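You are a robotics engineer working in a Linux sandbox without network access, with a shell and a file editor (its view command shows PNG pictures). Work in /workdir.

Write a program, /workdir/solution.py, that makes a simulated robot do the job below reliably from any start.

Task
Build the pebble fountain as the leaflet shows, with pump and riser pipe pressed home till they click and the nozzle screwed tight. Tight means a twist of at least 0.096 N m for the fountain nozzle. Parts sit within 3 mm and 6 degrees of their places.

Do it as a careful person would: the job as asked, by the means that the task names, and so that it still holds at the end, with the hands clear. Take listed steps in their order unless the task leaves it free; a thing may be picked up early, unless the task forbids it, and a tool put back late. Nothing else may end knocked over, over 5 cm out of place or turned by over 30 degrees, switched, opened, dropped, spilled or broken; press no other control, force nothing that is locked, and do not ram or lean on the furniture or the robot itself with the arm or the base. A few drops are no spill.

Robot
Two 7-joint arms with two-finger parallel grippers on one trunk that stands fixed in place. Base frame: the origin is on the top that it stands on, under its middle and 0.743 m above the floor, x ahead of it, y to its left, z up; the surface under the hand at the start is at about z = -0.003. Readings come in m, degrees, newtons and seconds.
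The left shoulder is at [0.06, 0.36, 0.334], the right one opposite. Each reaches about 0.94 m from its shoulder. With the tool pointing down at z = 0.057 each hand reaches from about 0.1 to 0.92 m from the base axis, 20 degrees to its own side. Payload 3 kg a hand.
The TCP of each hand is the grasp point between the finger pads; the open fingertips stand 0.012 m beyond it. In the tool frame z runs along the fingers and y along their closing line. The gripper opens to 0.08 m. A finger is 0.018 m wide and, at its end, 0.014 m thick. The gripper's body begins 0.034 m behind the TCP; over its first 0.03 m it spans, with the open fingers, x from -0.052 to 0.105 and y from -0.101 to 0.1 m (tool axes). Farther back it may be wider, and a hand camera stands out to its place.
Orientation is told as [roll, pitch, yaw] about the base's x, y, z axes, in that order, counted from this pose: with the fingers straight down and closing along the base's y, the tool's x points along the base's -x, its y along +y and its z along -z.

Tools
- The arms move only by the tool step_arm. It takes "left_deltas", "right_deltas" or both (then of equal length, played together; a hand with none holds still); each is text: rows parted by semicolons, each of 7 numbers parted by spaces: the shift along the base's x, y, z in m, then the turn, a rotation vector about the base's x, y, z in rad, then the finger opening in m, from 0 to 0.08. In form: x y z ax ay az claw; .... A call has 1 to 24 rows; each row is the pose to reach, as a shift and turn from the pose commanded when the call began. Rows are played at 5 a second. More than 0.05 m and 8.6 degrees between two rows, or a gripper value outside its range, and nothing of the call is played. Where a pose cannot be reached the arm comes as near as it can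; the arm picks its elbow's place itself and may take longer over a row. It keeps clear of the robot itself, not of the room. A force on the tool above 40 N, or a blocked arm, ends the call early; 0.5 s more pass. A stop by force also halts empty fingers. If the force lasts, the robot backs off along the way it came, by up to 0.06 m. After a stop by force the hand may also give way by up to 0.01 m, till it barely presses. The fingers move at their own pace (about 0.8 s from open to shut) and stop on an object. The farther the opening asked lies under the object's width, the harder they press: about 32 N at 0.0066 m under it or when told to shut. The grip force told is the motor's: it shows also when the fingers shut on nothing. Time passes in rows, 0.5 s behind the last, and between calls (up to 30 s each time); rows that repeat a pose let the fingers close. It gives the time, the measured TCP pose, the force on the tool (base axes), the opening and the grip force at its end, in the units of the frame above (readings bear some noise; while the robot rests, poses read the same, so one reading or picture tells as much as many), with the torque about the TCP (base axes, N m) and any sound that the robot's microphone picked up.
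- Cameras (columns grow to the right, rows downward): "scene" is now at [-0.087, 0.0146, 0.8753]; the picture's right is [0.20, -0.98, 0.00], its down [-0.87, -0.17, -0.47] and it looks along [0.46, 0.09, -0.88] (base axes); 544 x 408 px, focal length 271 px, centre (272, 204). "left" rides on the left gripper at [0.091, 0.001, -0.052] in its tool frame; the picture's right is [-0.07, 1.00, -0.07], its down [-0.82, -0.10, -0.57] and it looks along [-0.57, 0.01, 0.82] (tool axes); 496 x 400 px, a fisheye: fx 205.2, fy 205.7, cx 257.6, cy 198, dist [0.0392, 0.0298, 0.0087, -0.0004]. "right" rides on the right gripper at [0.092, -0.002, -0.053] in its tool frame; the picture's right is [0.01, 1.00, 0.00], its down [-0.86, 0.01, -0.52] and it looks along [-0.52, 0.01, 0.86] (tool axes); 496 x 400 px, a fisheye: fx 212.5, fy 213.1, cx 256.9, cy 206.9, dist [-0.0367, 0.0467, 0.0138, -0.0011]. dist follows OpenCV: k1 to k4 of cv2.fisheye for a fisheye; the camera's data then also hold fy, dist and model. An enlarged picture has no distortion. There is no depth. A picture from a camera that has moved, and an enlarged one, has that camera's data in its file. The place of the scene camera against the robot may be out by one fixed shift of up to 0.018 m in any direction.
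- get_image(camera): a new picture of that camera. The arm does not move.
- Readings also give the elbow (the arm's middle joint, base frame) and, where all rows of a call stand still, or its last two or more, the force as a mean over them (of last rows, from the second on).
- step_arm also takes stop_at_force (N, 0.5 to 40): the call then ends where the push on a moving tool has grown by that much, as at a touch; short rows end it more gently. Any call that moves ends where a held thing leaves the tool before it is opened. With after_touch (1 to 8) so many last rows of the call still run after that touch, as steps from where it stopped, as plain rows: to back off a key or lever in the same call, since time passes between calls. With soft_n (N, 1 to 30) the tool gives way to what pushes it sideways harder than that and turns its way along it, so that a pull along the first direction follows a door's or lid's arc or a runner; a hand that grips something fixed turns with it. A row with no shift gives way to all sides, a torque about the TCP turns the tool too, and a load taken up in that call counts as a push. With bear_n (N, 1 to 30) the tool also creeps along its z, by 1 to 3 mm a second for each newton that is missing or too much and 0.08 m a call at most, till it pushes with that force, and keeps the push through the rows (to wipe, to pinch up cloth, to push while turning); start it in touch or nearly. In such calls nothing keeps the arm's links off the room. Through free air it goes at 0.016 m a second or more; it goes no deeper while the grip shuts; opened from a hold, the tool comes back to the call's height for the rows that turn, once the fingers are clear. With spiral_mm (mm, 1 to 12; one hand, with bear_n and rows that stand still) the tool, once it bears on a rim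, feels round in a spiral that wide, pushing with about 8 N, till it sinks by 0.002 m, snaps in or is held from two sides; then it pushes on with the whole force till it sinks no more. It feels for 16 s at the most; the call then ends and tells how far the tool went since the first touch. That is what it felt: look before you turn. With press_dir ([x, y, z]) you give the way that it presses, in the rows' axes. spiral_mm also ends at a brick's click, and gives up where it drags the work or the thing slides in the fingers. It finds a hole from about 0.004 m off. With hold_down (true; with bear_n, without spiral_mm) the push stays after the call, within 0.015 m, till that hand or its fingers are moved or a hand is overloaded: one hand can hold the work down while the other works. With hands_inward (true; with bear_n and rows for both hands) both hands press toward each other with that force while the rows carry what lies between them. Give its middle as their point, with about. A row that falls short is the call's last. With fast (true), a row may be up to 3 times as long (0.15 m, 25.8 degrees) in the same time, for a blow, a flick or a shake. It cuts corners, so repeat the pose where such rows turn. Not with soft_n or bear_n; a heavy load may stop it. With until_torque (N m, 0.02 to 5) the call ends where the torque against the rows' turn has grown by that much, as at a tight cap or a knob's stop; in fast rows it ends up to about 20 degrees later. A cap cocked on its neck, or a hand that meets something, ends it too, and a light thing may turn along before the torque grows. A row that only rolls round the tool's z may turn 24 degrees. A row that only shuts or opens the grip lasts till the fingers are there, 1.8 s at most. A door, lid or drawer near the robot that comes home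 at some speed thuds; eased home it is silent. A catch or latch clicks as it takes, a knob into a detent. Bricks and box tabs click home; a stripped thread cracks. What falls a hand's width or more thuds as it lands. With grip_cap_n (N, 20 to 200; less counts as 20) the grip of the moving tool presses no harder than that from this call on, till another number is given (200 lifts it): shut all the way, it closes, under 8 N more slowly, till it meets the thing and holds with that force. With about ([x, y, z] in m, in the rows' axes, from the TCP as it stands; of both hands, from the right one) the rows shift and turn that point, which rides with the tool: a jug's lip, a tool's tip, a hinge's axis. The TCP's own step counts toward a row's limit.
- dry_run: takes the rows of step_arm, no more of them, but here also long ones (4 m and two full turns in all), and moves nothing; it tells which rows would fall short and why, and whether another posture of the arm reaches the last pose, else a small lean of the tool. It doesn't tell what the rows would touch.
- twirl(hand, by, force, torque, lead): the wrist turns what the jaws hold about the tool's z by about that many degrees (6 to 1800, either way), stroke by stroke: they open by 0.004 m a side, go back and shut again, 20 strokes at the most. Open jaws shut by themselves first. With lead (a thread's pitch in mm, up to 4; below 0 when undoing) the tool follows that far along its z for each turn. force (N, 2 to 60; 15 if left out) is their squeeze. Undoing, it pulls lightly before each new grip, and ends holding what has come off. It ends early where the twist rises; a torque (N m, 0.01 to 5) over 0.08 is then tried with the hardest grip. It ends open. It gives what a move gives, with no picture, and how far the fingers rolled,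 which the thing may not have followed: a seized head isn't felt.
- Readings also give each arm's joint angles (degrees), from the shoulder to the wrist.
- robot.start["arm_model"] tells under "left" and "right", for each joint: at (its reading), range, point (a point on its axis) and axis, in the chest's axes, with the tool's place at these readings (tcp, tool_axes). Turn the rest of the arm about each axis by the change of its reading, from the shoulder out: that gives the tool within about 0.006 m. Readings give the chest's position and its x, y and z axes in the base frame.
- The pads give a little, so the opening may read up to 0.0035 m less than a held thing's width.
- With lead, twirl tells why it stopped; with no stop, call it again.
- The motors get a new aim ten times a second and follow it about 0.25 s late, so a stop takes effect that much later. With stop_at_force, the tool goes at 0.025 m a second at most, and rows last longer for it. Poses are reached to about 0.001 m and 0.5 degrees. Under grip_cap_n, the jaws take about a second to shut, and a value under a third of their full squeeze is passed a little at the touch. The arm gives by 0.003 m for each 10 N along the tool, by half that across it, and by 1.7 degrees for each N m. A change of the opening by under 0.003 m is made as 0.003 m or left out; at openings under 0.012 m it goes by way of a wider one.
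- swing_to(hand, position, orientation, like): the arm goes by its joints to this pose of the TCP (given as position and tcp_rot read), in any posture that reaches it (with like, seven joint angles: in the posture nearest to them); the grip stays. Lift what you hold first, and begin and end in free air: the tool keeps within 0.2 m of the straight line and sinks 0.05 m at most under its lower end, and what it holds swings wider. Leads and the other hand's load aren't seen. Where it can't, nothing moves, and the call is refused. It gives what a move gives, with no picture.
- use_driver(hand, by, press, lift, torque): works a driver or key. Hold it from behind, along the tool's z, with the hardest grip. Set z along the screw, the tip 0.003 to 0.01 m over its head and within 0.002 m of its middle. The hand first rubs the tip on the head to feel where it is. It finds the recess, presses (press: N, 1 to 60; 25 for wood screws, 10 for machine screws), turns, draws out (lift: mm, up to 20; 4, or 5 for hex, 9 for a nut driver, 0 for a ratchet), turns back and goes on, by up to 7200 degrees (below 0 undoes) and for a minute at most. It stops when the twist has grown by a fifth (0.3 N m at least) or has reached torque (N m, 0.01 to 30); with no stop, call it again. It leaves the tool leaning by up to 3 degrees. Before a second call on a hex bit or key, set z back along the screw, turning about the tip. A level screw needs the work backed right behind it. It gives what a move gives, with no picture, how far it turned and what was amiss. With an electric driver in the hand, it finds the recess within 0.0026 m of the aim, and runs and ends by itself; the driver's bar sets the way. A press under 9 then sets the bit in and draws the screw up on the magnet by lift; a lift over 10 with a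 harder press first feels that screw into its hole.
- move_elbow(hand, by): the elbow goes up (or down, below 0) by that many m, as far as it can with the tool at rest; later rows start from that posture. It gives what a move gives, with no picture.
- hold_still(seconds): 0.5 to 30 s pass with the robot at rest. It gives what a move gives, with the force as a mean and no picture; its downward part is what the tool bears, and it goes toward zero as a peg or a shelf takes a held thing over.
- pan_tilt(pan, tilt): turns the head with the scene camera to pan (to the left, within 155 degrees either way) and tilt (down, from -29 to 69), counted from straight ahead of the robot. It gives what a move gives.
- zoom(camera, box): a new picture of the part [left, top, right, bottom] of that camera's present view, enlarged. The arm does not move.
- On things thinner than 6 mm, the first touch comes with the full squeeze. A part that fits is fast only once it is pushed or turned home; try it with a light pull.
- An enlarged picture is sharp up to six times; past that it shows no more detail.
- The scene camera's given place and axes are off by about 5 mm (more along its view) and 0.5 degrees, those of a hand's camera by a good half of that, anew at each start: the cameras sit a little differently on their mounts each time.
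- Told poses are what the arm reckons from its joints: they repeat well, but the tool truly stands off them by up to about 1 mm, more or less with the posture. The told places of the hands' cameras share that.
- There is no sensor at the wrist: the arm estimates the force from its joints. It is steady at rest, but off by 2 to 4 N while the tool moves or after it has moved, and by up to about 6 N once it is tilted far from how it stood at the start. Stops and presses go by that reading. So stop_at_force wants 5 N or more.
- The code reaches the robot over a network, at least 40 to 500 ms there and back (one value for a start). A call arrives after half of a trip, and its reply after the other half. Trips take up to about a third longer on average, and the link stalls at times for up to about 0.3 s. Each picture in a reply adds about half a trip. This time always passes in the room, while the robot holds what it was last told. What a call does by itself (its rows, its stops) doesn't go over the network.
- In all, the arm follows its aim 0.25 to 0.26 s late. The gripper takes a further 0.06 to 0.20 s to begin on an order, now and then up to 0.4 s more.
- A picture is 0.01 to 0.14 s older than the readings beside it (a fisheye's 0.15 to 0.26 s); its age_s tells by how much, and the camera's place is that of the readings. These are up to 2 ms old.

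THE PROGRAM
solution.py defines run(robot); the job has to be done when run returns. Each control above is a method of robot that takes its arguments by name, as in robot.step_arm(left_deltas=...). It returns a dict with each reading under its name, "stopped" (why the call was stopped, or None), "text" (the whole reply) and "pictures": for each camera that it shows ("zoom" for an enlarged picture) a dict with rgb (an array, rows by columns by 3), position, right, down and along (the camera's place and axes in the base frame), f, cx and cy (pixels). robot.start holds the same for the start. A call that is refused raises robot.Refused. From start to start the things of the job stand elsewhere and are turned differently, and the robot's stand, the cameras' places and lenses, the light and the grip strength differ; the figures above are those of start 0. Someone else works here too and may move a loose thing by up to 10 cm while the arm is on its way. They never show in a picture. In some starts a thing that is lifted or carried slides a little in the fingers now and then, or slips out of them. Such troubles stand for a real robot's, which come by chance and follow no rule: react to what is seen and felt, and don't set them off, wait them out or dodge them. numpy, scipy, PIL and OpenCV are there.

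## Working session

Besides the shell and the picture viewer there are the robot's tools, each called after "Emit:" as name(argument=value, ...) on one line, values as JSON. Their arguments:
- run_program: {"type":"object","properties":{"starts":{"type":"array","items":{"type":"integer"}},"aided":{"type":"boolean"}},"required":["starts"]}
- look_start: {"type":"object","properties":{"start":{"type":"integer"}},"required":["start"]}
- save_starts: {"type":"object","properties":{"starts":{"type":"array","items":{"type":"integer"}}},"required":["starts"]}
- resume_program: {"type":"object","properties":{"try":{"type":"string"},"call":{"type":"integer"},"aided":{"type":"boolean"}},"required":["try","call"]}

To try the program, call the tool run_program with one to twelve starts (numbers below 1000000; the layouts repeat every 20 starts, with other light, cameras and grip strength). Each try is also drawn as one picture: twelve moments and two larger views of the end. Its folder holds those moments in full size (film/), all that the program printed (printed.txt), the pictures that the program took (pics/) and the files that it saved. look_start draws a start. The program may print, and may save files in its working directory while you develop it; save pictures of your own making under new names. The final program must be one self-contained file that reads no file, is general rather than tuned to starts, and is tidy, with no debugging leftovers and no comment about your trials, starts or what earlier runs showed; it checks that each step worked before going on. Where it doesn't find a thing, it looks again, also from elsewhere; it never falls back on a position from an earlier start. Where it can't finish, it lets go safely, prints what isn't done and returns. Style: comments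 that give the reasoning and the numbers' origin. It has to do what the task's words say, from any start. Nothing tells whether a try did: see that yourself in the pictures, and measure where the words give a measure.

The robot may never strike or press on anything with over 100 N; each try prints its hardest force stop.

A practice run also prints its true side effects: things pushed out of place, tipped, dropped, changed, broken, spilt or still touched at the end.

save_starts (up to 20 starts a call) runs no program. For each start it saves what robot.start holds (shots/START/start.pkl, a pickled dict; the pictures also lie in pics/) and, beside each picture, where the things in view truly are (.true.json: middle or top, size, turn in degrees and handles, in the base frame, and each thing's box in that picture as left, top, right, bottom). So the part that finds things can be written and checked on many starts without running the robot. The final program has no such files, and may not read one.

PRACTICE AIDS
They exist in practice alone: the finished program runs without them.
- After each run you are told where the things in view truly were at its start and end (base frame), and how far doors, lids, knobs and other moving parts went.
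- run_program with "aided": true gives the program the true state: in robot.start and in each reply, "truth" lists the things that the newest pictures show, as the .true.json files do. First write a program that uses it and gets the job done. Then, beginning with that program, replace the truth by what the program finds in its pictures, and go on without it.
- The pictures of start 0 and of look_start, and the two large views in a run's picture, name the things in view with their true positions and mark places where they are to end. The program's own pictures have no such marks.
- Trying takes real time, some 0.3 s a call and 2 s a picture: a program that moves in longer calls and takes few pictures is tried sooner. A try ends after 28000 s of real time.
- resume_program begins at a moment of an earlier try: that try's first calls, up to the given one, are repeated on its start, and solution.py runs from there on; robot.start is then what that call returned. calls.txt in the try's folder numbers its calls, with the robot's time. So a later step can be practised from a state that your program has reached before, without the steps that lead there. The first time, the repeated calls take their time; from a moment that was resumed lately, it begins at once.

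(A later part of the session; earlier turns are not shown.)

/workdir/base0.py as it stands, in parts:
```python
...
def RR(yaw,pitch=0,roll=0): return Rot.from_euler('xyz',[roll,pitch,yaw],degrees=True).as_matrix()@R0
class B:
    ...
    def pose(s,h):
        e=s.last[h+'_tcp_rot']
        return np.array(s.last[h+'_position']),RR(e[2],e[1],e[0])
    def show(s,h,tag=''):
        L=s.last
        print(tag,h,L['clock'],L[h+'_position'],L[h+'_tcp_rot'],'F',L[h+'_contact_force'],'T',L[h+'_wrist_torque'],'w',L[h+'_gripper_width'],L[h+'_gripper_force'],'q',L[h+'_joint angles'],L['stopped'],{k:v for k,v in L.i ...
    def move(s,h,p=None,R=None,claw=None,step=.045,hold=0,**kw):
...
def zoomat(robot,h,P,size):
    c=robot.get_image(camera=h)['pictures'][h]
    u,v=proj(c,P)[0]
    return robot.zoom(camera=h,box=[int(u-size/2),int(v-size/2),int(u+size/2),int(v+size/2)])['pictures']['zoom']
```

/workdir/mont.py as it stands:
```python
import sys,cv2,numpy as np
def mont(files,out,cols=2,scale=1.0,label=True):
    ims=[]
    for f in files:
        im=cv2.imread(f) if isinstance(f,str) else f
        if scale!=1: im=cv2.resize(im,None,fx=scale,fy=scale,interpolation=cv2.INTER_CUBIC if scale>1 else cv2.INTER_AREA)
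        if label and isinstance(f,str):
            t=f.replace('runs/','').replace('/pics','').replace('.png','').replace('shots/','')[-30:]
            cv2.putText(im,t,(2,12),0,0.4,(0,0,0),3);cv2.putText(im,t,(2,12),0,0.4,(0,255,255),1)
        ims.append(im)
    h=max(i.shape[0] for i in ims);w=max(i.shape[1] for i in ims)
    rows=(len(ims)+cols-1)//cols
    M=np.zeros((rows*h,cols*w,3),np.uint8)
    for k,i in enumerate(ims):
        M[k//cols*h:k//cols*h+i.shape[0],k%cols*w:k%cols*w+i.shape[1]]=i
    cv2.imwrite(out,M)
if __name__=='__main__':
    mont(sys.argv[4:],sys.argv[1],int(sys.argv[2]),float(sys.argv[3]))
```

View /workdir/tmp/a.png

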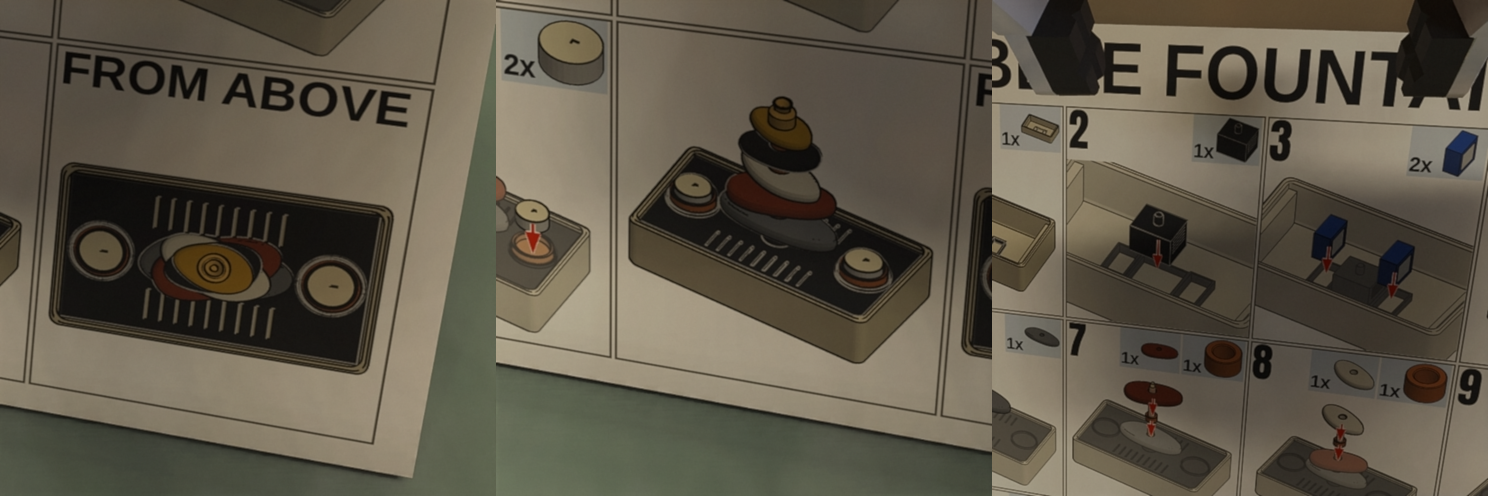

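View /workdir/tmp/b.png

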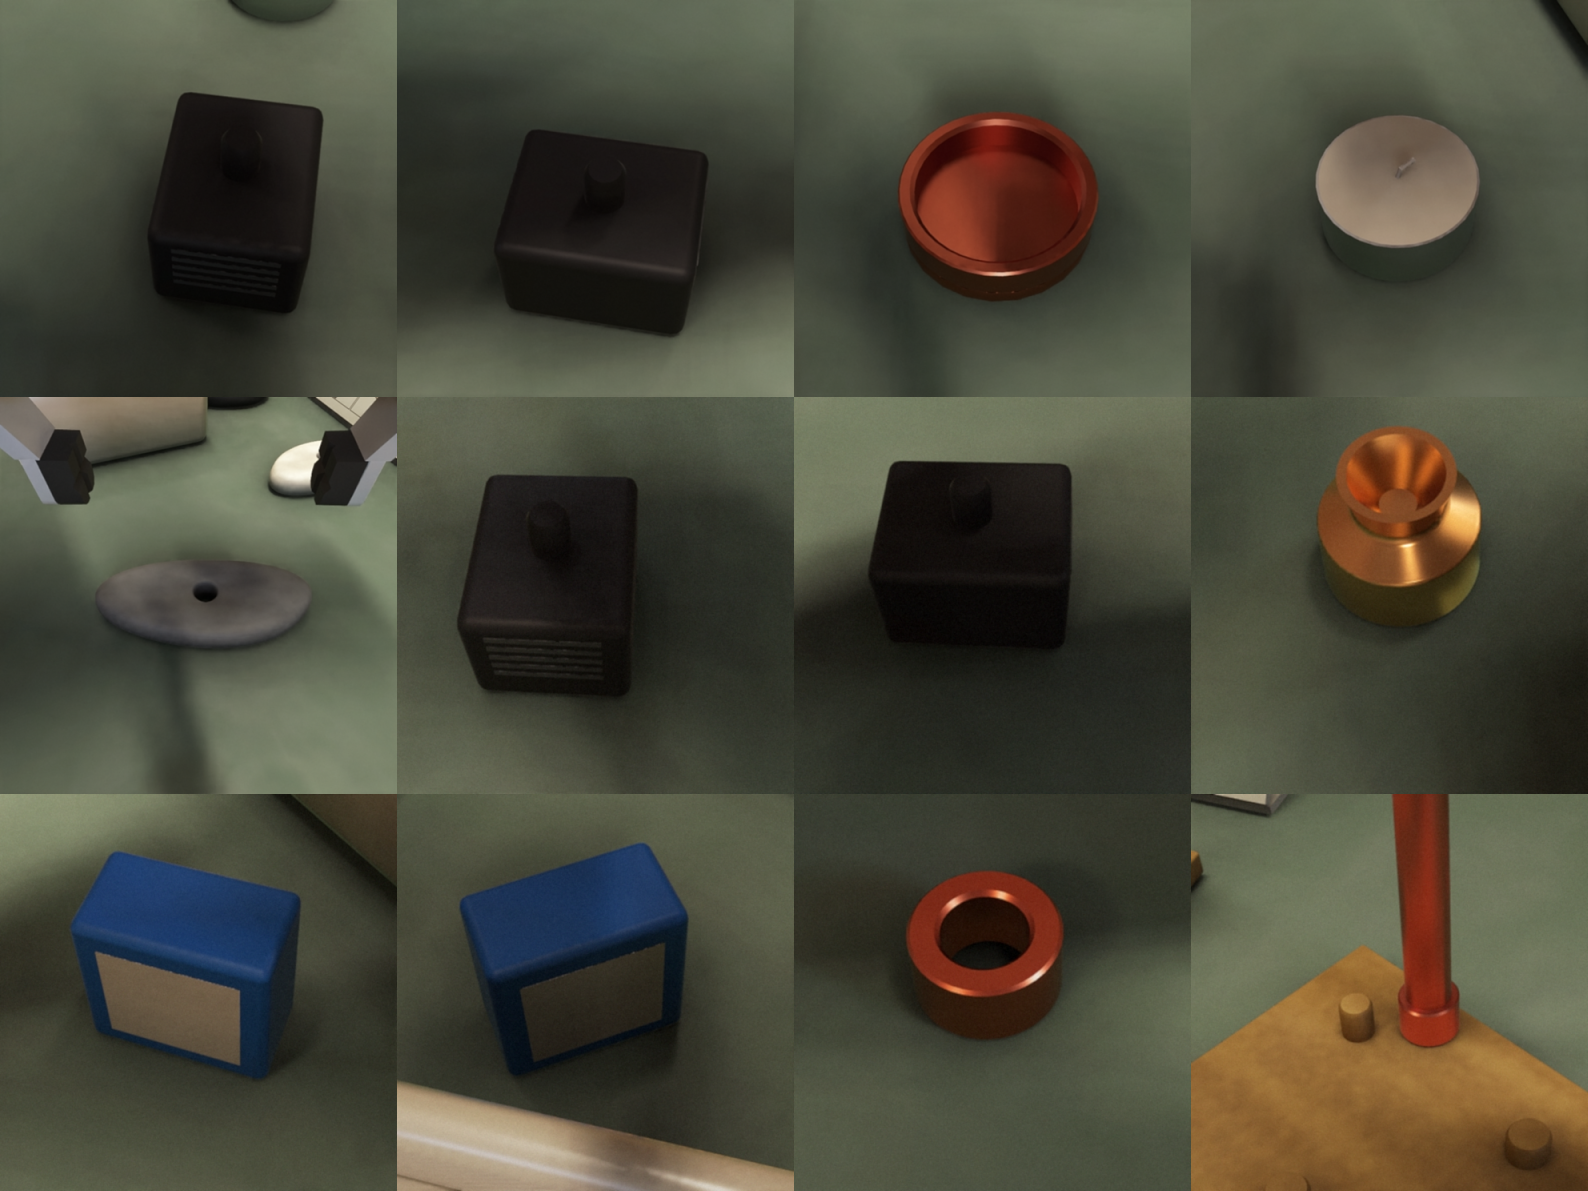

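View /workdir/tmp/c.png

```text
The path /workdir/tmp/c.png does not exist. Please provide a valid path.
```

```bash
cd /workdir; python3 - <<'E'
s=open('base0.py').read()
s=s.replace("    return robot.zoom(camera=h,box=[int(u-size/2)","    H,W=c['rgb'].shape[:2]; u=np.clip(u,size/2,W-size/2); v=np.clip(v,size/2,H-size/2)\n    return robot.zoom(camera=h,box=[int(u-size/2)")
open('base0.py','w').write(s)
E
cat base0.py > solution.py; cat >> solution.py <<'E'
def run(robot):
    b=B(robot)
    def vis(h,P,yaw,dz=0.08,size=90,backoff=0.0):
        P=np.array(P); R=RR(yaw)
        p0,_=b.pose(h)
        T=P+[0,0,dz]+R[:,0]*backoff
        b.move(h,[p0[0],p0[1],.28]); b.move(h,[T[0],T[1],.28],R); b.move(h,T,R)
        zoomat(robot,h,P,size)
    vis('left',[.5965,.558,.19],20,dz=.05,size=80,backoff=.03)
    zoomat(robot,'left',[.5965,.558,.13],240)
    vis('left',[.5965,.558,.19],-40,dz=.05,size=80,backoff=.03)
    zoomat(robot,'left',[.5965,.558,.13],240)
    vis('left',[.295,.474,.003],20,dz=.2,size=240,backoff=-.1)
    zoomat(robot,'left',[.295,.474,.003],80)
    vis('left',[.407,.142,.003],-10,dz=.14,size=340,backoff=0)
    zoomat(robot,'left',[.407,.142,.003],130)
    vis('left',[.407,.142,.003],-10,dz=.14,size=340,backoff=-.09)
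    b.move('left',[.36,.12,.2],RR(0))
    b.move('right',[.33,-.15,.30],RR(90,-57)); b.show('right');b.show('left')
    zoomat(robot,'right',[.35,.12,.26],130)
    zoomat(robot,'right',[.35,.12,.3],260)
    b.move('left',[.36,.12,.2],RR(90));b.show('left')
    zoomat(robot,'right',[.36,.12,.26],160)
    b.move('left',[.36,.12,.2],RR(-90));b.show('left')
    zoomat(robot,'right',[.36,.12,.26],160)
    b.move('left',[.36,-.03,.26],RR(-90),claw=0.02);b.show('left')
    zoomat(robot,'right',[.36,-.03,.275],90)
    b.move('left',[.33,.03,.26],RR(0),claw=0.0,hold=3);b.show('left')
    zoomat(robot,'right',[.31,.03,.29],130)
E
```

```text
(no output)
```

Emit:
run_program(starts=[0])

```text
start 0: the program ran to its end; ended at 41 s after 51 calls; force stops 0; side effects: none; picture: runs/005_start0/film.png
truly, at the start (base frame, m): fountain basin middle [0.407, 0.142, 0.028], turned -100.0 degrees; filter cartridge middle [0.433, 0.315, 0.014], turned -65.0 degrees; filter cartridge middle [0.247, 0.255, 0.014], turned 7.0 degrees; fountain deck middle [0.295, 0.474, 0.007], turned -22.0 degrees; candle cup middle [0.118, -0.174, 0.004], turned -132.0 degrees; tea light middle [0.478, -0.278, 0.005], turned -15.0 degrees; candle cup middle [0.297, -0.242, 0.004], turned 72.0 degrees; tea light middle [0.246, 0.032, 0.005], turned 12.0 degrees; grey pebble middle [0.361, -0.14, 0.006], turned 149.0 degrees; spacer ring middle [0.495, 0.598, 0.003], turned -51.0 degrees; red pebble middle [0.183, -0.261, 0.006], turned -8.0 degrees; spacer ring middle [0.652, 0.47, 0.003], turned 73.0 degrees; white pebble middle [0.506, -0.077, 0.006], turned 171.0 degrees; spacer ring middle [0.679, 0.259, 0.003], turned 88.0 degrees; black pebble middle [0.519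, 0.063, 0.006], turned -14.0 degrees; spacer ring middle [0.287, 0.141, 0.003], turned -160.0 degrees
truly, at the end (base frame, m): fountain basin middle [0.407, 0.142, 0.028], turned -100.0 degrees; filter cartridge middle [0.433, 0.315, 0.014], turned -65.0 degrees; filter cartridge middle [0.247, 0.255, 0.014], turned 7.0 degrees; fountain deck middle [0.295, 0.474, 0.007], turned -22.0 degrees; candle cup middle [0.118, -0.174, 0.004], turned -132.0 degrees; tea light middle [0.478, -0.278, 0.005], turned -15.0 degrees; candle cup middle [0.297, -0.242, 0.004], turned 72.0 degrees; tea light middle [0.246, 0.032, 0.005], turned 12.0 degrees; grey pebble middle [0.361, -0.14, 0.006], turned 149.0 degrees; red pebble middle [0.183, -0.261, 0.006], turned -8.0 degrees; spacer ring middle [0.652, 0.47, 0.003], turned 73.0 degrees; white pebble middle [0.506, -0.077, 0.006], turned 171.0 degrees; spacer ring middle [0.679, 0.259, 0.003], turned 88.0 degrees; black pebble middle [0.519, 0.063, 0.006], turned -14.0 degrees; spacer ring middle [0.287, 0.141, 0.003], turned -160.0 degrees; yellow pebble middle [0.379, -0.317, 0.005], turned 85.0 degrees
 right 28.9 [0.3296, -0.15, 0.2997] [-0.3, -57.1, 90.1] F [0.7, -0.2, 1.4] T [0.0, -0.08, 0.04] w 0.08 0.1 q [50.4, -50.3, -32.4, 173.8, 49.9, 35.9, -105.0] None {"right joints allow a turn about the tool's z of": [240.0, -100.0]}
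 left 28.9 [0.3603, 0.1193, 0.2004] [0.0, -0.1, 0.0] F [0.7, -0.1, 0.1] T [0.06, 0.05, 0.06] w 0.08 0.0 q [16.0, -16.6, 24.3, 157.4, 11.0, 38.2, 30.8] None {"right joints allow a turn about the tool's z of": [240.0, -100.0]}
 left 32.4 [0.3598, 0.1204, 0.2002] [-0.3, 0.0, 90.6] F [-0.6, -0.4, 1.4] T [0.13, -0.11, -0.11] w 0.08 0.2 q [2.1, -19.4, 39.3, 157.3, 19.2, 39.3, 115.3] None {"left joints allow a turn about the tool's z of": [340.0, -30.0]}
 left 34.4 [0.36, 0.1203, 0.2003] [-0.1, 0.4, 127.8] F [1.3, -0.6, 1.3] T [0.11, 0.16, 0.04] w 0.08 0.0 q [-37.7, -66.4, 77.6, 151.7, 68.3, 74.7, 118.7] None {'left hand out of reach, approached as far as the arm can': "row 6 (row 6: the arm would meet the robot's body; short by 0.0 m and 9.0 degrees)", "left joints allow a turn about the tool's z of": [360.0, 0.0]}
 left 35.9 [0.3599, 0.1204, 0.2] [-0.1, 0.4, 127.7] F [1.1, -0.7, 1.0] T [0.11, 0.16, 0.06] w 0.02 0.1 q [-37.7, -66.3, 77.7, 151.7, 68.3, 74.6, 118.6] None {'left hand out of reach, approached as far as the arm can': "row 1 (row 1: the arm would meet the robot's body; short by 0.009 m and 8.0 degrees)", "left joints allow a turn about the tool's z of": [360.0, 0.0]}
 left 40.5 [0.3297, 0.0302, 0.2599] [-0.1, 0.0, -0.1] F [0.4, 0.1, 0.2] T [0.02, 0.05, 0.05] w 0.0 24.6 q [-23.4, -46.3, 70.1, 143.3, 48.1, 66.0, 14.5] None {'left_mean force': [0.52, 0.18, 0.27], 'right_mean force': [0.12, 0.42, 1.77], "left joints allow a turn about the tool's z of": [250.0, -90.0]}
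```

```bash
cd /workdir; d=$(ls -d runs/* | tail -1); python3 - $d <<'E'
import sys,glob,cv2
from mont import mont
f=sorted(glob.glob(sys.argv[1]+'/pics/*zoom.png'))
print([x[-12:-9] for x in f])
ims=[cv2.imread(x)[::-1,::-1].copy() for x in f]
mont([ims[i] for i in (0,1,4,5,6,7)],'tmp/a.png',3);mont(ims[9:],'tmp/b.png',3)
E
```

```text
['005', '007', '013', '015', '021', '023', '029', '031', '037', '041', '044', '047', '051', '054', '058']
```

View /workdir/tmp/a.png

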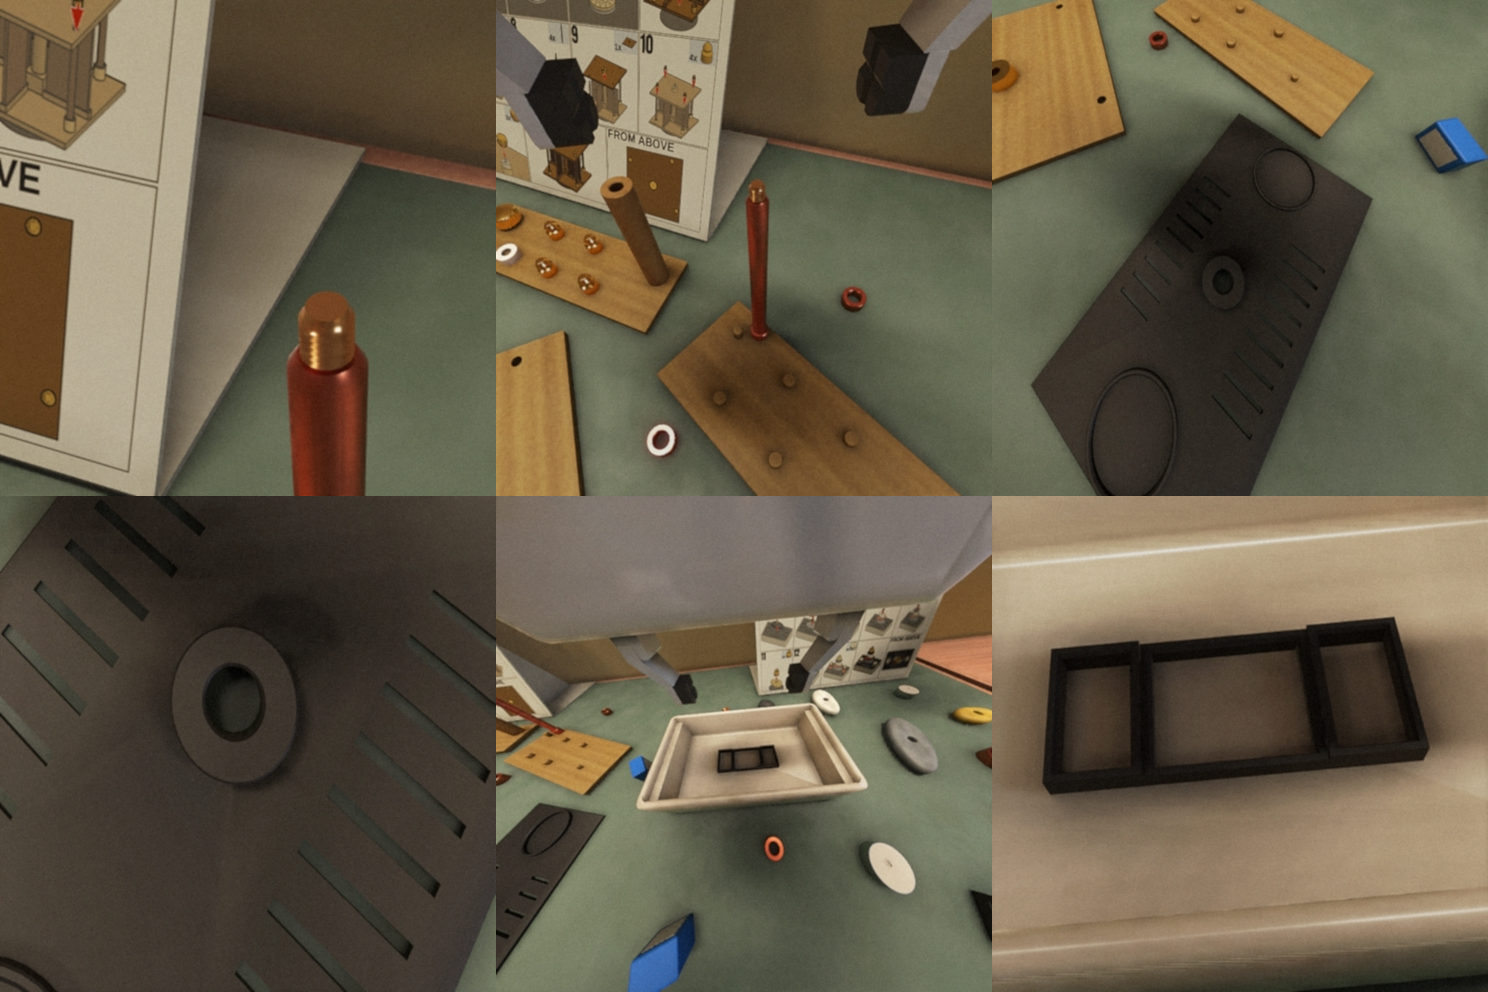

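View /workdir/tmp/b.png

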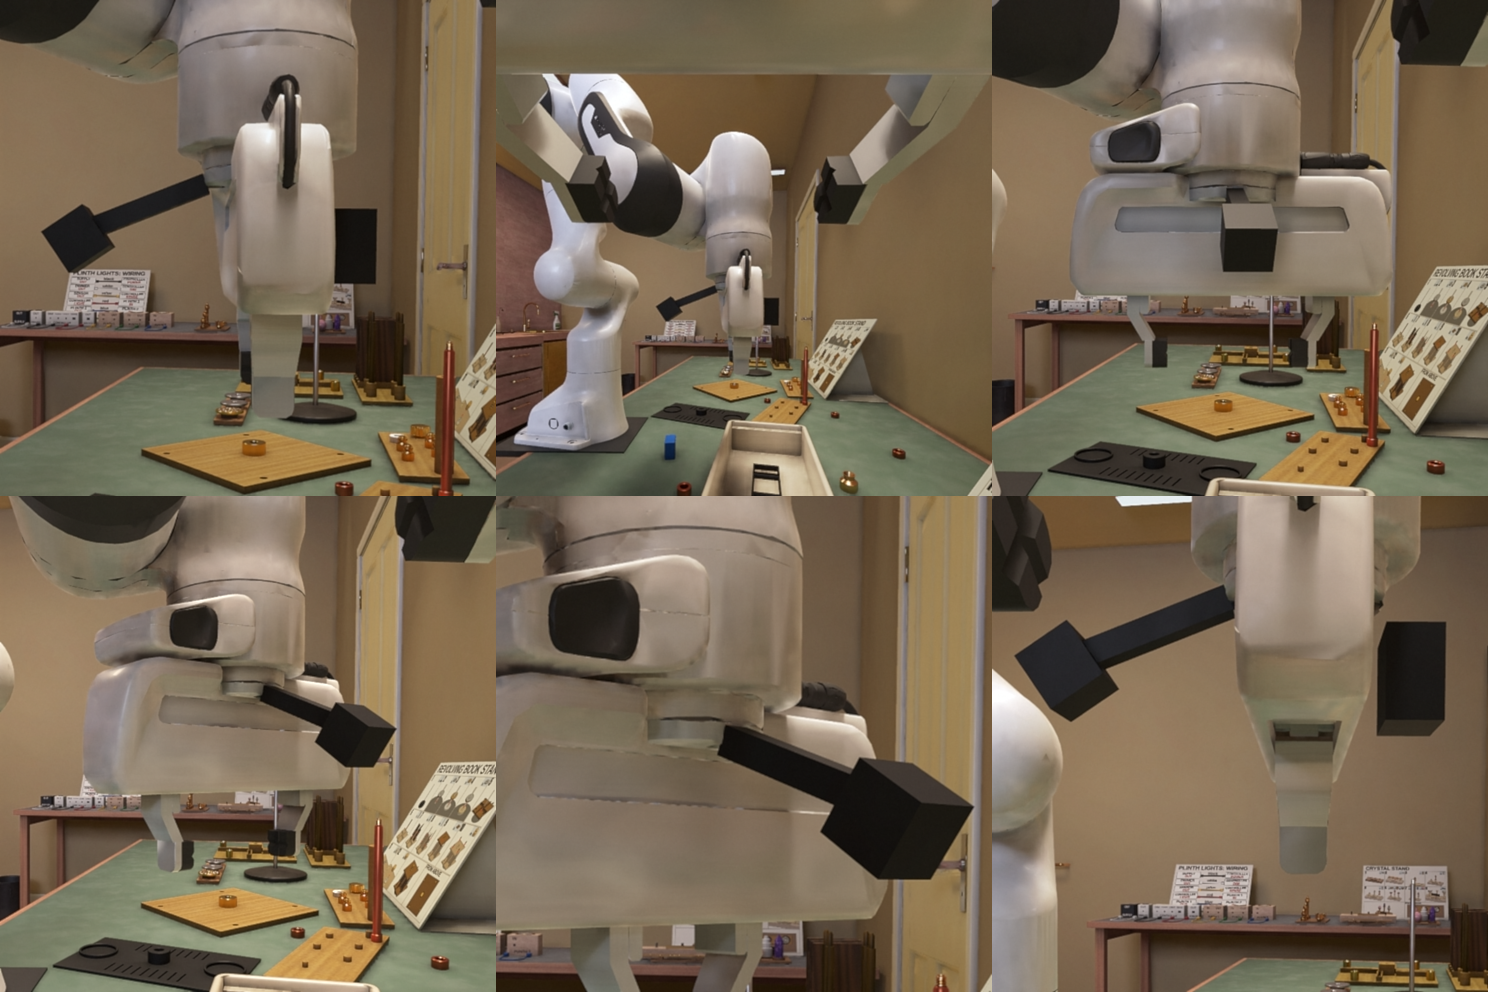

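```bash
cd /workdir; mkdir -p src
python3 - <<'E'
from base0 import *
import json
c=json.load(open('runs/005_start0/pics/058_zoom.json'))
def hit(u,v,y):
    u=495-(u-992); v=495-(v-496)
    d=np.array(c['right'])*(u-c['cx'])/c['f']+np.array(c['down'])*(v-c['cy'])/c['f']+np.array(c['along'])
    P=np.array(c['position'])+d*(y+.0302-c['position'][1])/d[1]-[.3297,.0302,.2599]
    return np.round([-P[0]*1000,-P[2]*1000],1)
for n,u,v,y in [('cam',1072,720,-.012),('cam',1015,657,-.012),('cam',1062,620,-.012),('cam',1117,684,-.012),('stalk',1105,665,-.005),('stalk',1232,612,-.005),('stalk',1088,640,-.005),('stalk',1227,587,-.005),
  ('box',1445,622,-.04),('box',1445,722,-.04),('box',1383,722,-.04),('box',1445,722,-.02),('boxfar',1433,735,.02),('boxfar',1433,735,.04),('tip',1282,872,-.01),('tip',1326,872,-.01),('pad',1280,827,-.013),('body',1265,780,.1),('body',1340,780,.1),('bodyn',1250,660,-.1),('bodyn',1360,660,-.1)]: print(n,hit(u,v,y))
E
cat > src/10_kin.py <<'E'
import numpy as np
import cv2
from scipy import ndimage, optimize
from scipy.spatial import cKDTree
from scipy.spatial.transform import Rotation

UP = np.array([0.0, 0.0, 1.0])
FINGERS_DOWN = np.diag([-1.0, 1.0, -1.0])
HANDS = ("left", "right")


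class Trouble(Exception):
    """A step did not work out; the caller may try it again."""


# ---------------------------------------------------------------- geometry

def unit(v):
    v = np.asarray(v, float)
    return v / np.maximum(np.linalg.norm(v, axis=-1, keepdims=True), 1e-12)


def wrap(angle, period=360.0):
    return (angle + period / 2) % period - period / 2


def turn(axis, degrees):
    """Rotation matrices about one axis, for any array of angles."""
    k = np.cross(np.eye(3), axis)
    a = np.radians(degrees)[..., None, None]
    return np.eye(3) + np.sin(a) * k + (1 - np.cos(a)) * (k @ k)


def pose(position=(0, 0, 0), rotation=np.eye(3)):
    T = np.eye(4)
    T[:3, :3], T[:3, 3] = rotation, position
    return T


def upright(position, yaw=0.0):
    return pose(position, turn(UP, yaw))


def shifted(T, by):
    return pose(T[:3, 3] + by, T[:3, :3])


def inverse(T):
    return pose(-T[:3, :3].T @ T[:3, 3], T[:3, :3].T)


def apply(T, points):
    return np.asarray(points, float) @ T[:3, :3].T + T[:3, 3]


def yaw_of(T):
    return np.degrees(np.arctan2(T[1, 0], T[0, 0]))


def tilt_of(T):
    return np.degrees(np.arccos(np.clip(T[2, 2], -1, 1)))


def rotvec(R):
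    return Rotation.from_matrix(R).as_rotvec()


def from_rotvec(v):
    return Rotation.from_rotvec(v).as_matrix()


def tool_axes(yaw, lean=0.0):
    """Fingers down, leaning about their closing line; lean > 0 raises the camera's side."""
    return turn(UP, yaw) @ turn([0, 1, 0], lean) @ FINGERS_DOWN


def angle_about(axis, u, v):
    """The angle about axis that takes u to v."""
    cos = np.sum(u * v, -1) - (u @ axis) * (v @ axis)
    return np.degrees(np.arctan2(np.cross(u, v) @ axis, cos))


def two_angles(a, b, u, v, branch):
    """Angles with turn(a) @ turn(b) @ u = v (Paden-Kahan 2); NaN where there are none."""
    u, v, ab, normal = unit(u), unit(v), a @ b, np.cross(a, b)
    s = (ab * (u @ b) - v @ a) / (ab * ab - 1)
    t = (ab * (v @ a) - u @ b) / (ab * ab - 1)
    rest = (1 - s * s - t * t - 2 * s * t * ab) / (normal @ normal)
    r = branch * np.sqrt(np.where(rest >= 0, rest, np.nan))
    between = s[..., None] * a + t[..., None] * b + r[..., None] * normal
    return angle_about(a, between, v), angle_about(b, u, between)


def rotate(R, v):
    return (R @ v[..., None])[..., 0]


def transposed(R):
    return np.swapaxes(R, -1, -2)


class Kinematics:
    """One arm's model, from robot.start["arm_model"]. Joint angles are in degrees."""

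    def __init__(self, start, hand):
        model = start["arm_model"][hand]
        chest = np.array(start["chest position"])
        self.at = np.array(model["at"])
        self.low, self.high = np.array(model["range"]).T
        self.points = np.array(model["point"]) + chest
        self.axes = unit(model["axis"])
        axes = Rotation.from_matrix(np.array(model["tool_axes"]).T).as_matrix()
        self.tool = pose(np.array(model["tcp"]) + chest, axes)
        self.shoulder = self.points[1]

    def forward(self, q):
        """Tool poses, joint points and joint axes for postures q (n by 7)."""
        q = np.atleast_2d(q)
        R, p = np.tile(np.eye(3), (len(q), 1, 1)), np.zeros((len(q), 3))
        points, axes = [], []
        for point, axis, angle in zip(self.points, self.axes, (q - self.at).T):
            points.append(R @ point + p)
            axes.append(R @ axis)
            R = R @ turn(axis, angle)
            p = points[-1] - R @ point
        T = np.tile(np.eye(4), (len(q), 1, 1))
        T[:, :3, :3], T[:, :3, 3] = R, p
        return T @ self.tool, np.stack(points, 1), np.stack(axes, 1)

    def jacobian(self, q):
        T, points, axes = self.forward(q)
        linear = np.cross(axes, T[:, None, :3, 3] - points)
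        return T, transposed(np.concatenate([linear, axes], 2))

    def postures(self, T, step=6.0):
        """All postures that reach T, with the last joint sampled every `step` degrees."""
        a, shoulder, elbow, wrist = self.axes, self.shoulder, self.points[3], self.points[5]
        t7 = np.arange(self.low[6] + 3, self.high[6] - 3, step) - self.at[6]
        G = T @ inverse(self.tool)
        R = G[:3, :3] @ turn(a[6], -t7)
        reach = apply(G, self.points[6]) + R @ (wrist - self.points[6]) - shoulder
        # The distance from shoulder to wrist sets the elbow; it keeps the side it bends to.
        upper, fore = shoulder - elbow, wrist - elbow
        cos = (upper @ upper + fore @ fore - np.sum(reach**2, 1))
        cos /= 2 * np.linalg.norm(upper) * np.linalg.norm(fore)
        bend = angle_about(a[3], upper, fore)
        t4 = np.sign(bend) * np.degrees(np.arccos(np.where(abs(cos) <= 1, cos, np.nan))) - bend
        R4 = turn(a[3], t4)
        found = []
        for wrist_branch in (1, -1):
            t5, t6 = two_angles(a[4], a[5], rotate(transposed(R), -reach),
                                transposed(R4) @ upper - fore, wrist_branch)
            R3 = R @ transposed(R4 @ turn(a[4], t5) @ turn(a[5], t6))
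            for shoulder_branch in (1, -1):
                t1, t2 = two_angles(a[0], a[1], a[2], R3 @ a[2], shoulder_branch)
                rest = transposed(turn(a[0], t1) @ turn(a[1], t2)) @ R3
                t3 = angle_about(a[2], a[3], rest @ a[3])
                found.append(np.stack([t1, t2, t3, t4, t5, t6, t7], 1))
        middle = (self.low + self.high) / 2
        q = np.concatenate(found)
        q = middle + wrap(q[np.isfinite(q).all(1)] + self.at - middle)
        return q[self.slack(q) > 1]

    def slack(self, q):
        """Degrees left to the nearest joint end."""
        return np.minimum(q - self.low, self.high - q).min(-1)

    def follow(self, q, by):
        """The postures after a straight shift of the tool with least joint motion; NaN if out of reach."""
        q = np.atleast_2d(q).copy()
        first = self.forward(q)[0]
        steps = int(np.linalg.norm(by) / 0.02) + 1
        for k in range(1, steps + 3):
            T, J = self.jacobian(q)
            E = first[:, :3, :3] @ transposed(T[:, :3, :3])
            twist = (E - transposed(E))[:, [2, 0, 1], [1, 2, 0]] / 2
            error = np.c_[first[:, :3, 3] + np.multiply(by, min(k / steps, 1)) - T[:, :3, 3], twist]
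            pull = np.linalg.solve(J @ transposed(J) + 1e-5 * np.eye(6), error[..., None])
            q += np.degrees((transposed(J) @ pull)[..., 0])
        q[np.linalg.norm(error, axis=1) > 0.002] = np.nan
        return q
E
cat > t1.py <<'E'
exec(open('src/10_kin.py').read())
import pickle,time
np.set_printoptions(suppress=True,precision=3,linewidth=200)
s=pickle.load(open('shots/0/start.pkl','rb'))
K={h:Kinematics(s,h) for h in HANDS}
print(K['left'].forward([-37.7, -66.4, 77.6, 151.7, 68.3, 74.7, 118.7])[0][0][:3,3])
k=K['left']
t=time.time();T=pose([.208,.479,.015],tool_axes(30));q=k.postures(T);print(time.time()-t,len(q),abs(k.forward(q)[0]-T).max() if len(q) else 0)
for r in (.12,.14,.16,.18,.2,.22,.25,.28,.32,.7,.75,.8,.85,.9):
  for lean in (0,-20,20,45):
    best=[]
    for yaw in range(0,360,30):
        q=k.postures(pose([.06+r,.36,.015],tool_axes(yaw,lean)))
        if len(q):
            q2=k.follow(q,[0,0,.07]); sl=np.nan_to_num(np.minimum(k.slack(q),k.slack(q2)),nan=-9); best.append((sl.max(),q[sl.argmax()]))
        else: best.append((-9,None))
    if lean in(0,-20): print(r,lean,[int(b[0]) for b in best],(lambda x:None if x is None else x.round())(max(best,key=lambda b:b[0])[1]))
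E
python3 t1.py
```

```text
cam [ 83.2 -44.5]
cam [104.  -67.2]
cam [ 86.7 -80.7]
cam [ 66.6 -57.7]
stalk [ 73.  -66.5]
stalk [ 25.3 -86.6]
stalk [ 79.3 -75.8]
stalk [ 27.2 -95.8]
box [-47.9 -71.5]
box [-48.3 -39.1]
box [-28.  -38.9]
box [-52.3 -43.1]
boxfar [-55.3 -45.9]
boxfar [-59.  -49.6]
tip [ 5.7 10.8]
tip [-10.7  10.7]
pad [ 6.4 -5.8]
body [ 18.  -36.6]
body [-21.4 -36.9]
bodyn [ 11.3 -41.5]
bodyn [-15.5 -41.7]
[0.36  0.12  0.201]
0.001733541488647461 30 4.515792736578539e-05
0.12 0 [-9, -9, -9, -9, -9, -9, -9, -9, -9, -9, -9, -9] [  24.   17.   -9.  171.  162.    8. -146.]
0.12 -20 [-9, -9, -3, 2, 7, 6, 5, 6, 7, 2, -2, -9] [ 45.  29.  -8. 162. 154.  -9.   4.]
0.14 0 [-9, -9, -9, -9, -9, -9, -9, -9, -9, -9, -9, -9] [-139.  -17.  163.  171.  146.    9. -122.]
0.14 -20 [-9, -9, 0, 5, 9, 5, 3, 4, 8, 5, 0, -9] [ 40.  29.  -6. 159. 151. -11.   4.]
0.16 0 [-9, -9, -9, -9, -9, -9, -9, -9, -9, -9, -9, -9] [-133.  -18.  159.  170.  137.    9. -110.]
0.16 -20 [-9, -9, 2, 8, 7, 3, 1, 3, 7, 8, 1, -9] [ 116.  -29. -134.  163.  144.   -4.  106.]
0.18 0 [0, 0, 0, 0, 0, 0, 0, 0, 0, -1, -1, 0] [ 18.  18.  -3. 163. 149.   2. -14.]
0.18 -20 [-9, -3, 4, 11, 6, 1, 0, 1, 6, 10, 4, -3] [  63.   31.  -48.  160. -142.   -6. -110.]
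0.2 0 [10, 10, 10, 10, 10, 10, 10, 10, 10, 10, 10, 10] [ -17.   19.    1.  162. -140.    1. -116.]
0.2 -20 [-9, 0, 7, 12, 5, 0, 3, 0, 4, 12, 6, 1] [ -58.   32.   23.  156. -150.   -8.   22.]
0.22 0 [14, 14, 14, 14, 14, 14, 14, 14, 13, 13, 13, 14] [ 11.  20.   4. 159. 137.  -2. -32.]
0.22 -20 [0, 3, 10, 11, 3, 2, 7, 2, 3, 11, 9, 4] [-118.  -34.  131.  154. -143.  -10. -110.]
0.25 0 [12, 12, 13, 13, 13, 13, 13, 13, 13, 13, 13, 12] [  -0.   22.  -12.  154. -136.   -7.   34.]
0.25 -20 [4, 8, 15, 9, 6, 9, 11, 7, 7, 9, 14, 8] [  54.   27.  -44.  156. -146.    2. -140.]
0.28 0 [10, 10, 10, 10, 10, 10, 10, 10, 10, 10, 10, 10] [ -7.  25.  16. 147. 142. -11. 106.]
0.28 -20 [10, 13, 18, 7, 10, 14, 16, 13, 12, 7, 18, 13] [-129.  -27.  135.  153. -137.   -0. -152.]
0.32 0 [11, 11, 11, 11, 12, 11, 11, 11, 11, 11, 11, 11] [ -99.   70.   68.  158. -103.   64. -182.]
0.32 -20 [17, 19, 16, 11, 17, 22, 21, 20, 15, 13, 16, 18] [ -82.   65.   70.  149.  -82.   75. -152.]
0.7 0 [46, 46, 46, 42, 24, 26, 42, 46, 46, 46, 46, 46] [  2.  52.  -3.  87.   4.  40. -92.]
0.7 -20 [46, 49, 45, 31, 13, 20, 31, 34, 40, 44, 48, 49] [  2.  49.  -1.  99.  36.  17. -62.]
0.75 0 [37, 37, 37, 35, 19, 21, 35, 37, 37, 37, 37, 37] [  3.  62.  -4.  69.   4.  49. -92.]
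0.75 -20 [43, 42, 39, 26, 7, -9, -9, -9, 25, 35, 40, 42] [ 1. 56. -1. 89.  3. 15. -2.]
0.8 0 [-9, -9, -9, -9, -9, -9, -9, -9, -9, -9, -9, -9] None
0.8 -20 [34, 33, 29, -9, -9, -9, -9, -9, -9, -9, 29, 33] [ 2. 64. -2. 72.  4. 24. -2.]
0.85 0 [-9, -9, -9, -9, -9, -9, -9, -9, -9, -9, -9, -9] None
0.85 -20 [19, -9, -9, -9, -9, -9, -9, -9, -9, -9, -9, -9] [ 2. 80. -5. 41.  6. 39. -2.]
0.9 0 [-9, -9, -9, -9, -9, -9, -9, -9, -9, -9, -9, -9] None
0.9 -20 [-9, -9, -9, -9, -9, -9, -9, -9, -9, -9, -9, -9] None
```

```bash
cd /workdir; cat src/10_kin.py > solution.py; cat >> solution.py <<'E'
def run(robot):
    np.set_printoptions(suppress=True,precision=2,linewidth=200)
    k=Kinematics(robot.start,'left')
    def P(r): return pose(r['left_position'],Rotation.from_euler('xyz',r['left_tcp_rot'],degrees=True).as_matrix()@FINGERS_DOWN)
    def err(r,T,tag):
        M=P(r);print(tag,r['clock'],(M[:3,3]-T[:3,3])*1000,np.degrees(rotvec(M[:3,:3]@T[:3,:3].T)),r['left_contact_force'],r['stopped'] or '')
    def swing(q):
        T=k.forward(q)[0][0]
        r=robot.swing_to(hand='left',position=T[:3,3].tolist(),orientation=Rotation.from_matrix(T[:3,:3]@FINGERS_DOWN).as_euler('xyz',degrees=True).tolist(),like=list(q))
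        err(r,T,'swing');print(q,np.array(r['left_joint angles'])-q);return r,T
    def step(d,w=np.zeros(3),n=1,hold=0,**kw):
        rows=[np.r_[np.array(d)*j/n,w*j/n,.08] for j in range(1,n+1)];rows+=[rows[-1]]*hold
        return robot.step_arm(left_deltas=';'.join(' '.join('%.5f'%v for v in r) for r in rows),**kw)
    for Tg in (pose([.4,.14,.15],tool_axes(-30)),pose([.4,.14,.15],tool_axes(150,45)),pose([.23,.48,.08],tool_axes(30))):
        q=k.postures(Tg); q2=k.follow(q,[0,0,.08]); sl=np.nan_to_num(np.minimum(k.slack(q),k.slack(q2)),nan=-9)
        i=np.argmax(np.minimum(sl,12)-.01*abs(q-k.at).sum(1))
        try: r,T=swing(q2[i])
        except robot.Refused as e: print(e);continue
        r=step([0,0,0],hold=2);err(r,T,'still')
        r=step([0,0,-.08],n=4);T=shifted(T,[0,0,-.08]);err(r,T,'down');print(np.array(r['left_joint angles'])-q[i])
        r=step([0,0,0],hold=2);err(r,T,'still')
        for j in range(3):
            M=P(r);r=step(T[:3,3]-M[:3,3],rotvec(T[:3,:3]@M[:3,:3].T));err(r,T,'fix')
        for j in range(3):
            r=step([0,0,-.005],n=2,stop_at_force=6);T=shifted(T,[0,0,-.005]);err(r,T,'creep')
        r=robot.hold_still(seconds=3);err(r,T,'hold')
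        r=step([0,0,.06],n=4)
E
```

```text
(no output)
```

Emit:
run_program(starts=[20])

```text
start 20: the program ran to its end; ended at 69 s after 36 calls; force stops 0; side effects: none; picture: runs/006_start20/film.png
truly, at the start (base frame, m): fountain basin middle [0.407, 0.142, 0.028], turned -100.0 degrees; filter cartridge middle [0.433, 0.315, 0.014], turned -65.0 degrees; filter cartridge middle [0.247, 0.255, 0.014], turned 7.0 degrees; fountain deck middle [0.295, 0.474, 0.007], turned -22.0 degrees; candle cup middle [0.118, -0.174, 0.004], turned -132.0 degrees; tea light middle [0.478, -0.278, 0.005], turned -15.0 degrees; candle cup middle [0.297, -0.242, 0.004], turned 72.0 degrees; tea light middle [0.246, 0.032, 0.005], turned 12.0 degrees; grey pebble middle [0.361, -0.14, 0.006], turned 149.0 degrees; spacer ring middle [0.495, 0.598, 0.003], turned -51.0 degrees; red pebble middle [0.183, -0.261, 0.006], turned -8.0 degrees; spacer ring middle [0.652, 0.47, 0.003], turned 73.0 degrees; white pebble middle [0.506, -0.077, 0.006], turned 171.0 degrees; spacer ring middle [0.679, 0.259, 0.003], turned 88.0 degrees; black pebble middle [0.519, 0.063, 0.006], turned -14.0 degrees; spacer ring middle [0.287, 0.141, 0.003], turned -160.0 degrees
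truly, at the end (base frame, m): fountain basin middle [0.407, 0.142, 0.028], turned -100.0 degrees; filter cartridge middle [0.433, 0.315, 0.014], turned -65.0 degrees; filter cartridge middle [0.247, 0.255, 0.014], turned 7.0 degrees; fountain deck middle [0.295, 0.474, 0.007], turned -22.0 degrees; candle cup middle [0.118, -0.174, 0.004], turned -132.0 degrees; tea light middle [0.478, -0.278, 0.005], turned -15.0 degrees; candle cup middle [0.297, -0.242, 0.004], turned 72.0 degrees; tea light middle [0.246, 0.032, 0.005], turned 12.0 degrees; grey pebble middle [0.361, -0.14, 0.006], turned 149.0 degrees; spacer ring middle [0.495, 0.598, 0.003], turned -51.0 degrees; red pebble middle [0.183, -0.261, 0.006], turned -8.0 degrees; spacer ring middle [0.652, 0.47, 0.003], turned 73.0 degrees; white pebble middle [0.506, -0.077, 0.006], turned 171.0 degrees; spacer ring middle [0.679, 0.259, 0.003], turned 88.0 degrees; black pebble middle [0.519, 0.063, 0.006], turned -14.0 degrees; spacer ring middle [0.287, 0.141, 0.003], turned -160.0 degrees
   1.4   0.13  0.81 -0.28 -0.93]
still 3.4 [-0.1  -0.01 -0.3 ] [-0.22  0.01 -0.1 ] [1.0, -0.8, 2.2] 
down 5.2 [ 0.4  -0.21  0.4 ] [-0.22  0.01 -0.1 ] [0.1, -0.8, 3.3] 
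[-2.01  0.04  1.95 -0.01  0.8  -0.07 -0.8 ]
still 6.7 [0.2  0.19 0.1 ] [-0.22  0.01 -0.1 ] [-0.4, -0.9, 2.7] 
fix 8.0 [0.3  0.19 0.  ] [ 0.32  0.16 -0.1 ] [-0.2, -1.0, 2.6] 
fix 9.2 [-0.6  -0.11  0.3 ] [-0.22  0.01  0.4 ] [0.5, -0.9, 2.8] 
fix 10.3 [ 0.2   0.29 -0.1 ] [-0.03 -0.45 -0.1 ] [0.3, -0.8, 2.9] 
creep 11.8 [ 0.3   0.29 -0.1 ] [-0.11 -0.4  -0.1 ] [-1.2, -0.1, 2.9] 
creep 13.1 [0.3  0.09 0.  ] [-0.11 -0.4  -0.1 ] [-1.1, -0.3, 3.5] 
creep 14.5 [ 0.3  -0.21 -0.5 ] [-0.11 -0.4  -0.1 ] [-0.9, 0.1, 2.0] 
hold 18.4 [ 0.3  -0.21 -0.5 ] [-0.11 -0.4  -0.1 ] [-0.9, 0.1, 2.1] 
swing 24.6 [-0.21  0.53 -0.49] [-0.22 -0.1   0.16] [0.8, -3.0, 2.2] 
[-13.37 -29.56  62.44 158.72 132.98  10.84  75.55] [ 0.47  0.66 -0.94 -0.22  1.52 -0.34 -1.95]
still 26.2 [-0.31  0.33 -0.39] [-0.17 -0.02  0.06] [0.8, -3.0, 2.1] 
down 28.3 [-0.11  0.23 -0.19] [-0.16 -0.14  0.03] [0.6, -2.1, 1.9] 
[-0.3   2.22 -0.74 -0.3   1.83 -0.8  -3.7 ]
still 30.0 [-0.01  0.33 -0.09] [-0.17 -0.02  0.06] [0.5, -2.0, 1.8] 
fix 31.3 [-0.01  0.23  0.01] [0.35 0.03 0.08] [0.5, -2.0, 1.9] 
fix 32.5 [ 0.29 -0.67 -0.09] [-0.17 -0.02  0.06] [-0.3, -1.8, 1.6] 
fix 33.6 [-0.01  0.43 -0.19] [-0.17 -0.02  0.06] [0.1, -2.0, 1.1] 
creep 35.0 [0.09 0.33 0.41] [-0.17 -0.02  0.06] [-0.8, -2.2, 2.3] 
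creep 36.4 [-0.01 -0.07  0.01] [-0.16 -0.14  0.13] [-0.8, -2.0, 3.0] 
creep 37.8 [-0.21  0.03  0.21] [-0.11 -0.05  0.13] [-0.6, -1.8, 2.9] 
hold 41.9 [-0.21  0.03  0.31] [-0.17 -0.02  0.06] [-0.5, -1.8, 2.8] 
swing 49.9 [-0.42  0.6   0.4 ] [ 0. -0.  0.] [0.7, -1.4, 0.3] 
[-154.66   16.34  129.04  160.58  155.79  -32.21 -153.64] [ 2.86  1.26 -2.14  0.32 -2.39 -0.59  2.94]
still 51.5 [-0.32  0.5   0.3 ] [ 0.  -0.   0.1] [0.8, -1.4, 0.3] 
down 53.3 [-0.02 -0.7  -0.1 ] [-0.09 -0.05  0.1 ] [-0.1, -1.0, 3.3] 
[-2.67  0.79  3.55  0.77 -3.36 -0.28  4.2 ]
still 54.9 [-0.22 -0.8   0.2 ] [ 0. -0.  0.] [-0.1, -1.0, 3.2] 
fix 56.0 [ 0.28  0.3  -0.  ] [ 0. -0.  0.] [-0.5, -0.9, 2.9] 
fix 57.2 [ 0.18  0.4  -0.  ] [ 0. -0.  0.] [-0.5, -0.9, 2.9] 
fix 58.4 [-0.82  0.4  -0.2 ] [ 0.  -0.   0.1] [-0.1, -0.6, 2.2] 
creep 59.9 [-0.32  0.1   0.1 ] [ 0.  -0.   0.1] [-0.4, -0.9, 3.1] 
creep 61.3 [-0.22  0.3   0.5 ] [ 0.  -0.   0.1] [-0.2, -0.9, 3.9] 
creep 62.7 [-0.62  0.3  -0.6 ] [ 0.  -0.   0.1] [0.2, -0.9, 2.0] 
hold 66.7 [-0.52  0.4  -0.4 ] [ 0.  -0.   0.1] [0.2, -0.8, 1.9]
```

```bash
cd /workdir; d=$(ls -d runs/* | tail -1); head -8 $d/printed.txt
```

```text
swing 1.8 [-0.2   0.09 -0.3 ] [-0.27 -0.07 -0.3 ] [1.0, -0.7, 1.8] 
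[ 42.42 -15.9   -9.8  152.47  -3.91  43.28   5.83] [-1.52 -0.    1.4   0.13  0.81 -0.28 -0.93]
still 3.4 [-0.1  -0.01 -0.3 ] [-0.22  0.01 -0.1 ] [1.0, -0.8, 2.2] 
down 5.2 [ 0.4  -0.21  0.4 ] [-0.22  0.01 -0.1 ] [0.1, -0.8, 3.3] 
[-2.01  0.04  1.95 -0.01  0.8  -0.07 -0.8 ]
still 6.7 [0.2  0.19 0.1 ] [-0.22  0.01 -0.1 ] [-0.4, -0.9, 2.7] 
fix 8.0 [0.3  0.19 0.  ] [ 0.32  0.16 -0.1 ] [-0.2, -1.0, 2.6] 
fix 9.2 [-0.6  -0.11  0.3 ] [-0.22  0.01  0.4 ] [0.5, -0.9, 2.8] 
```

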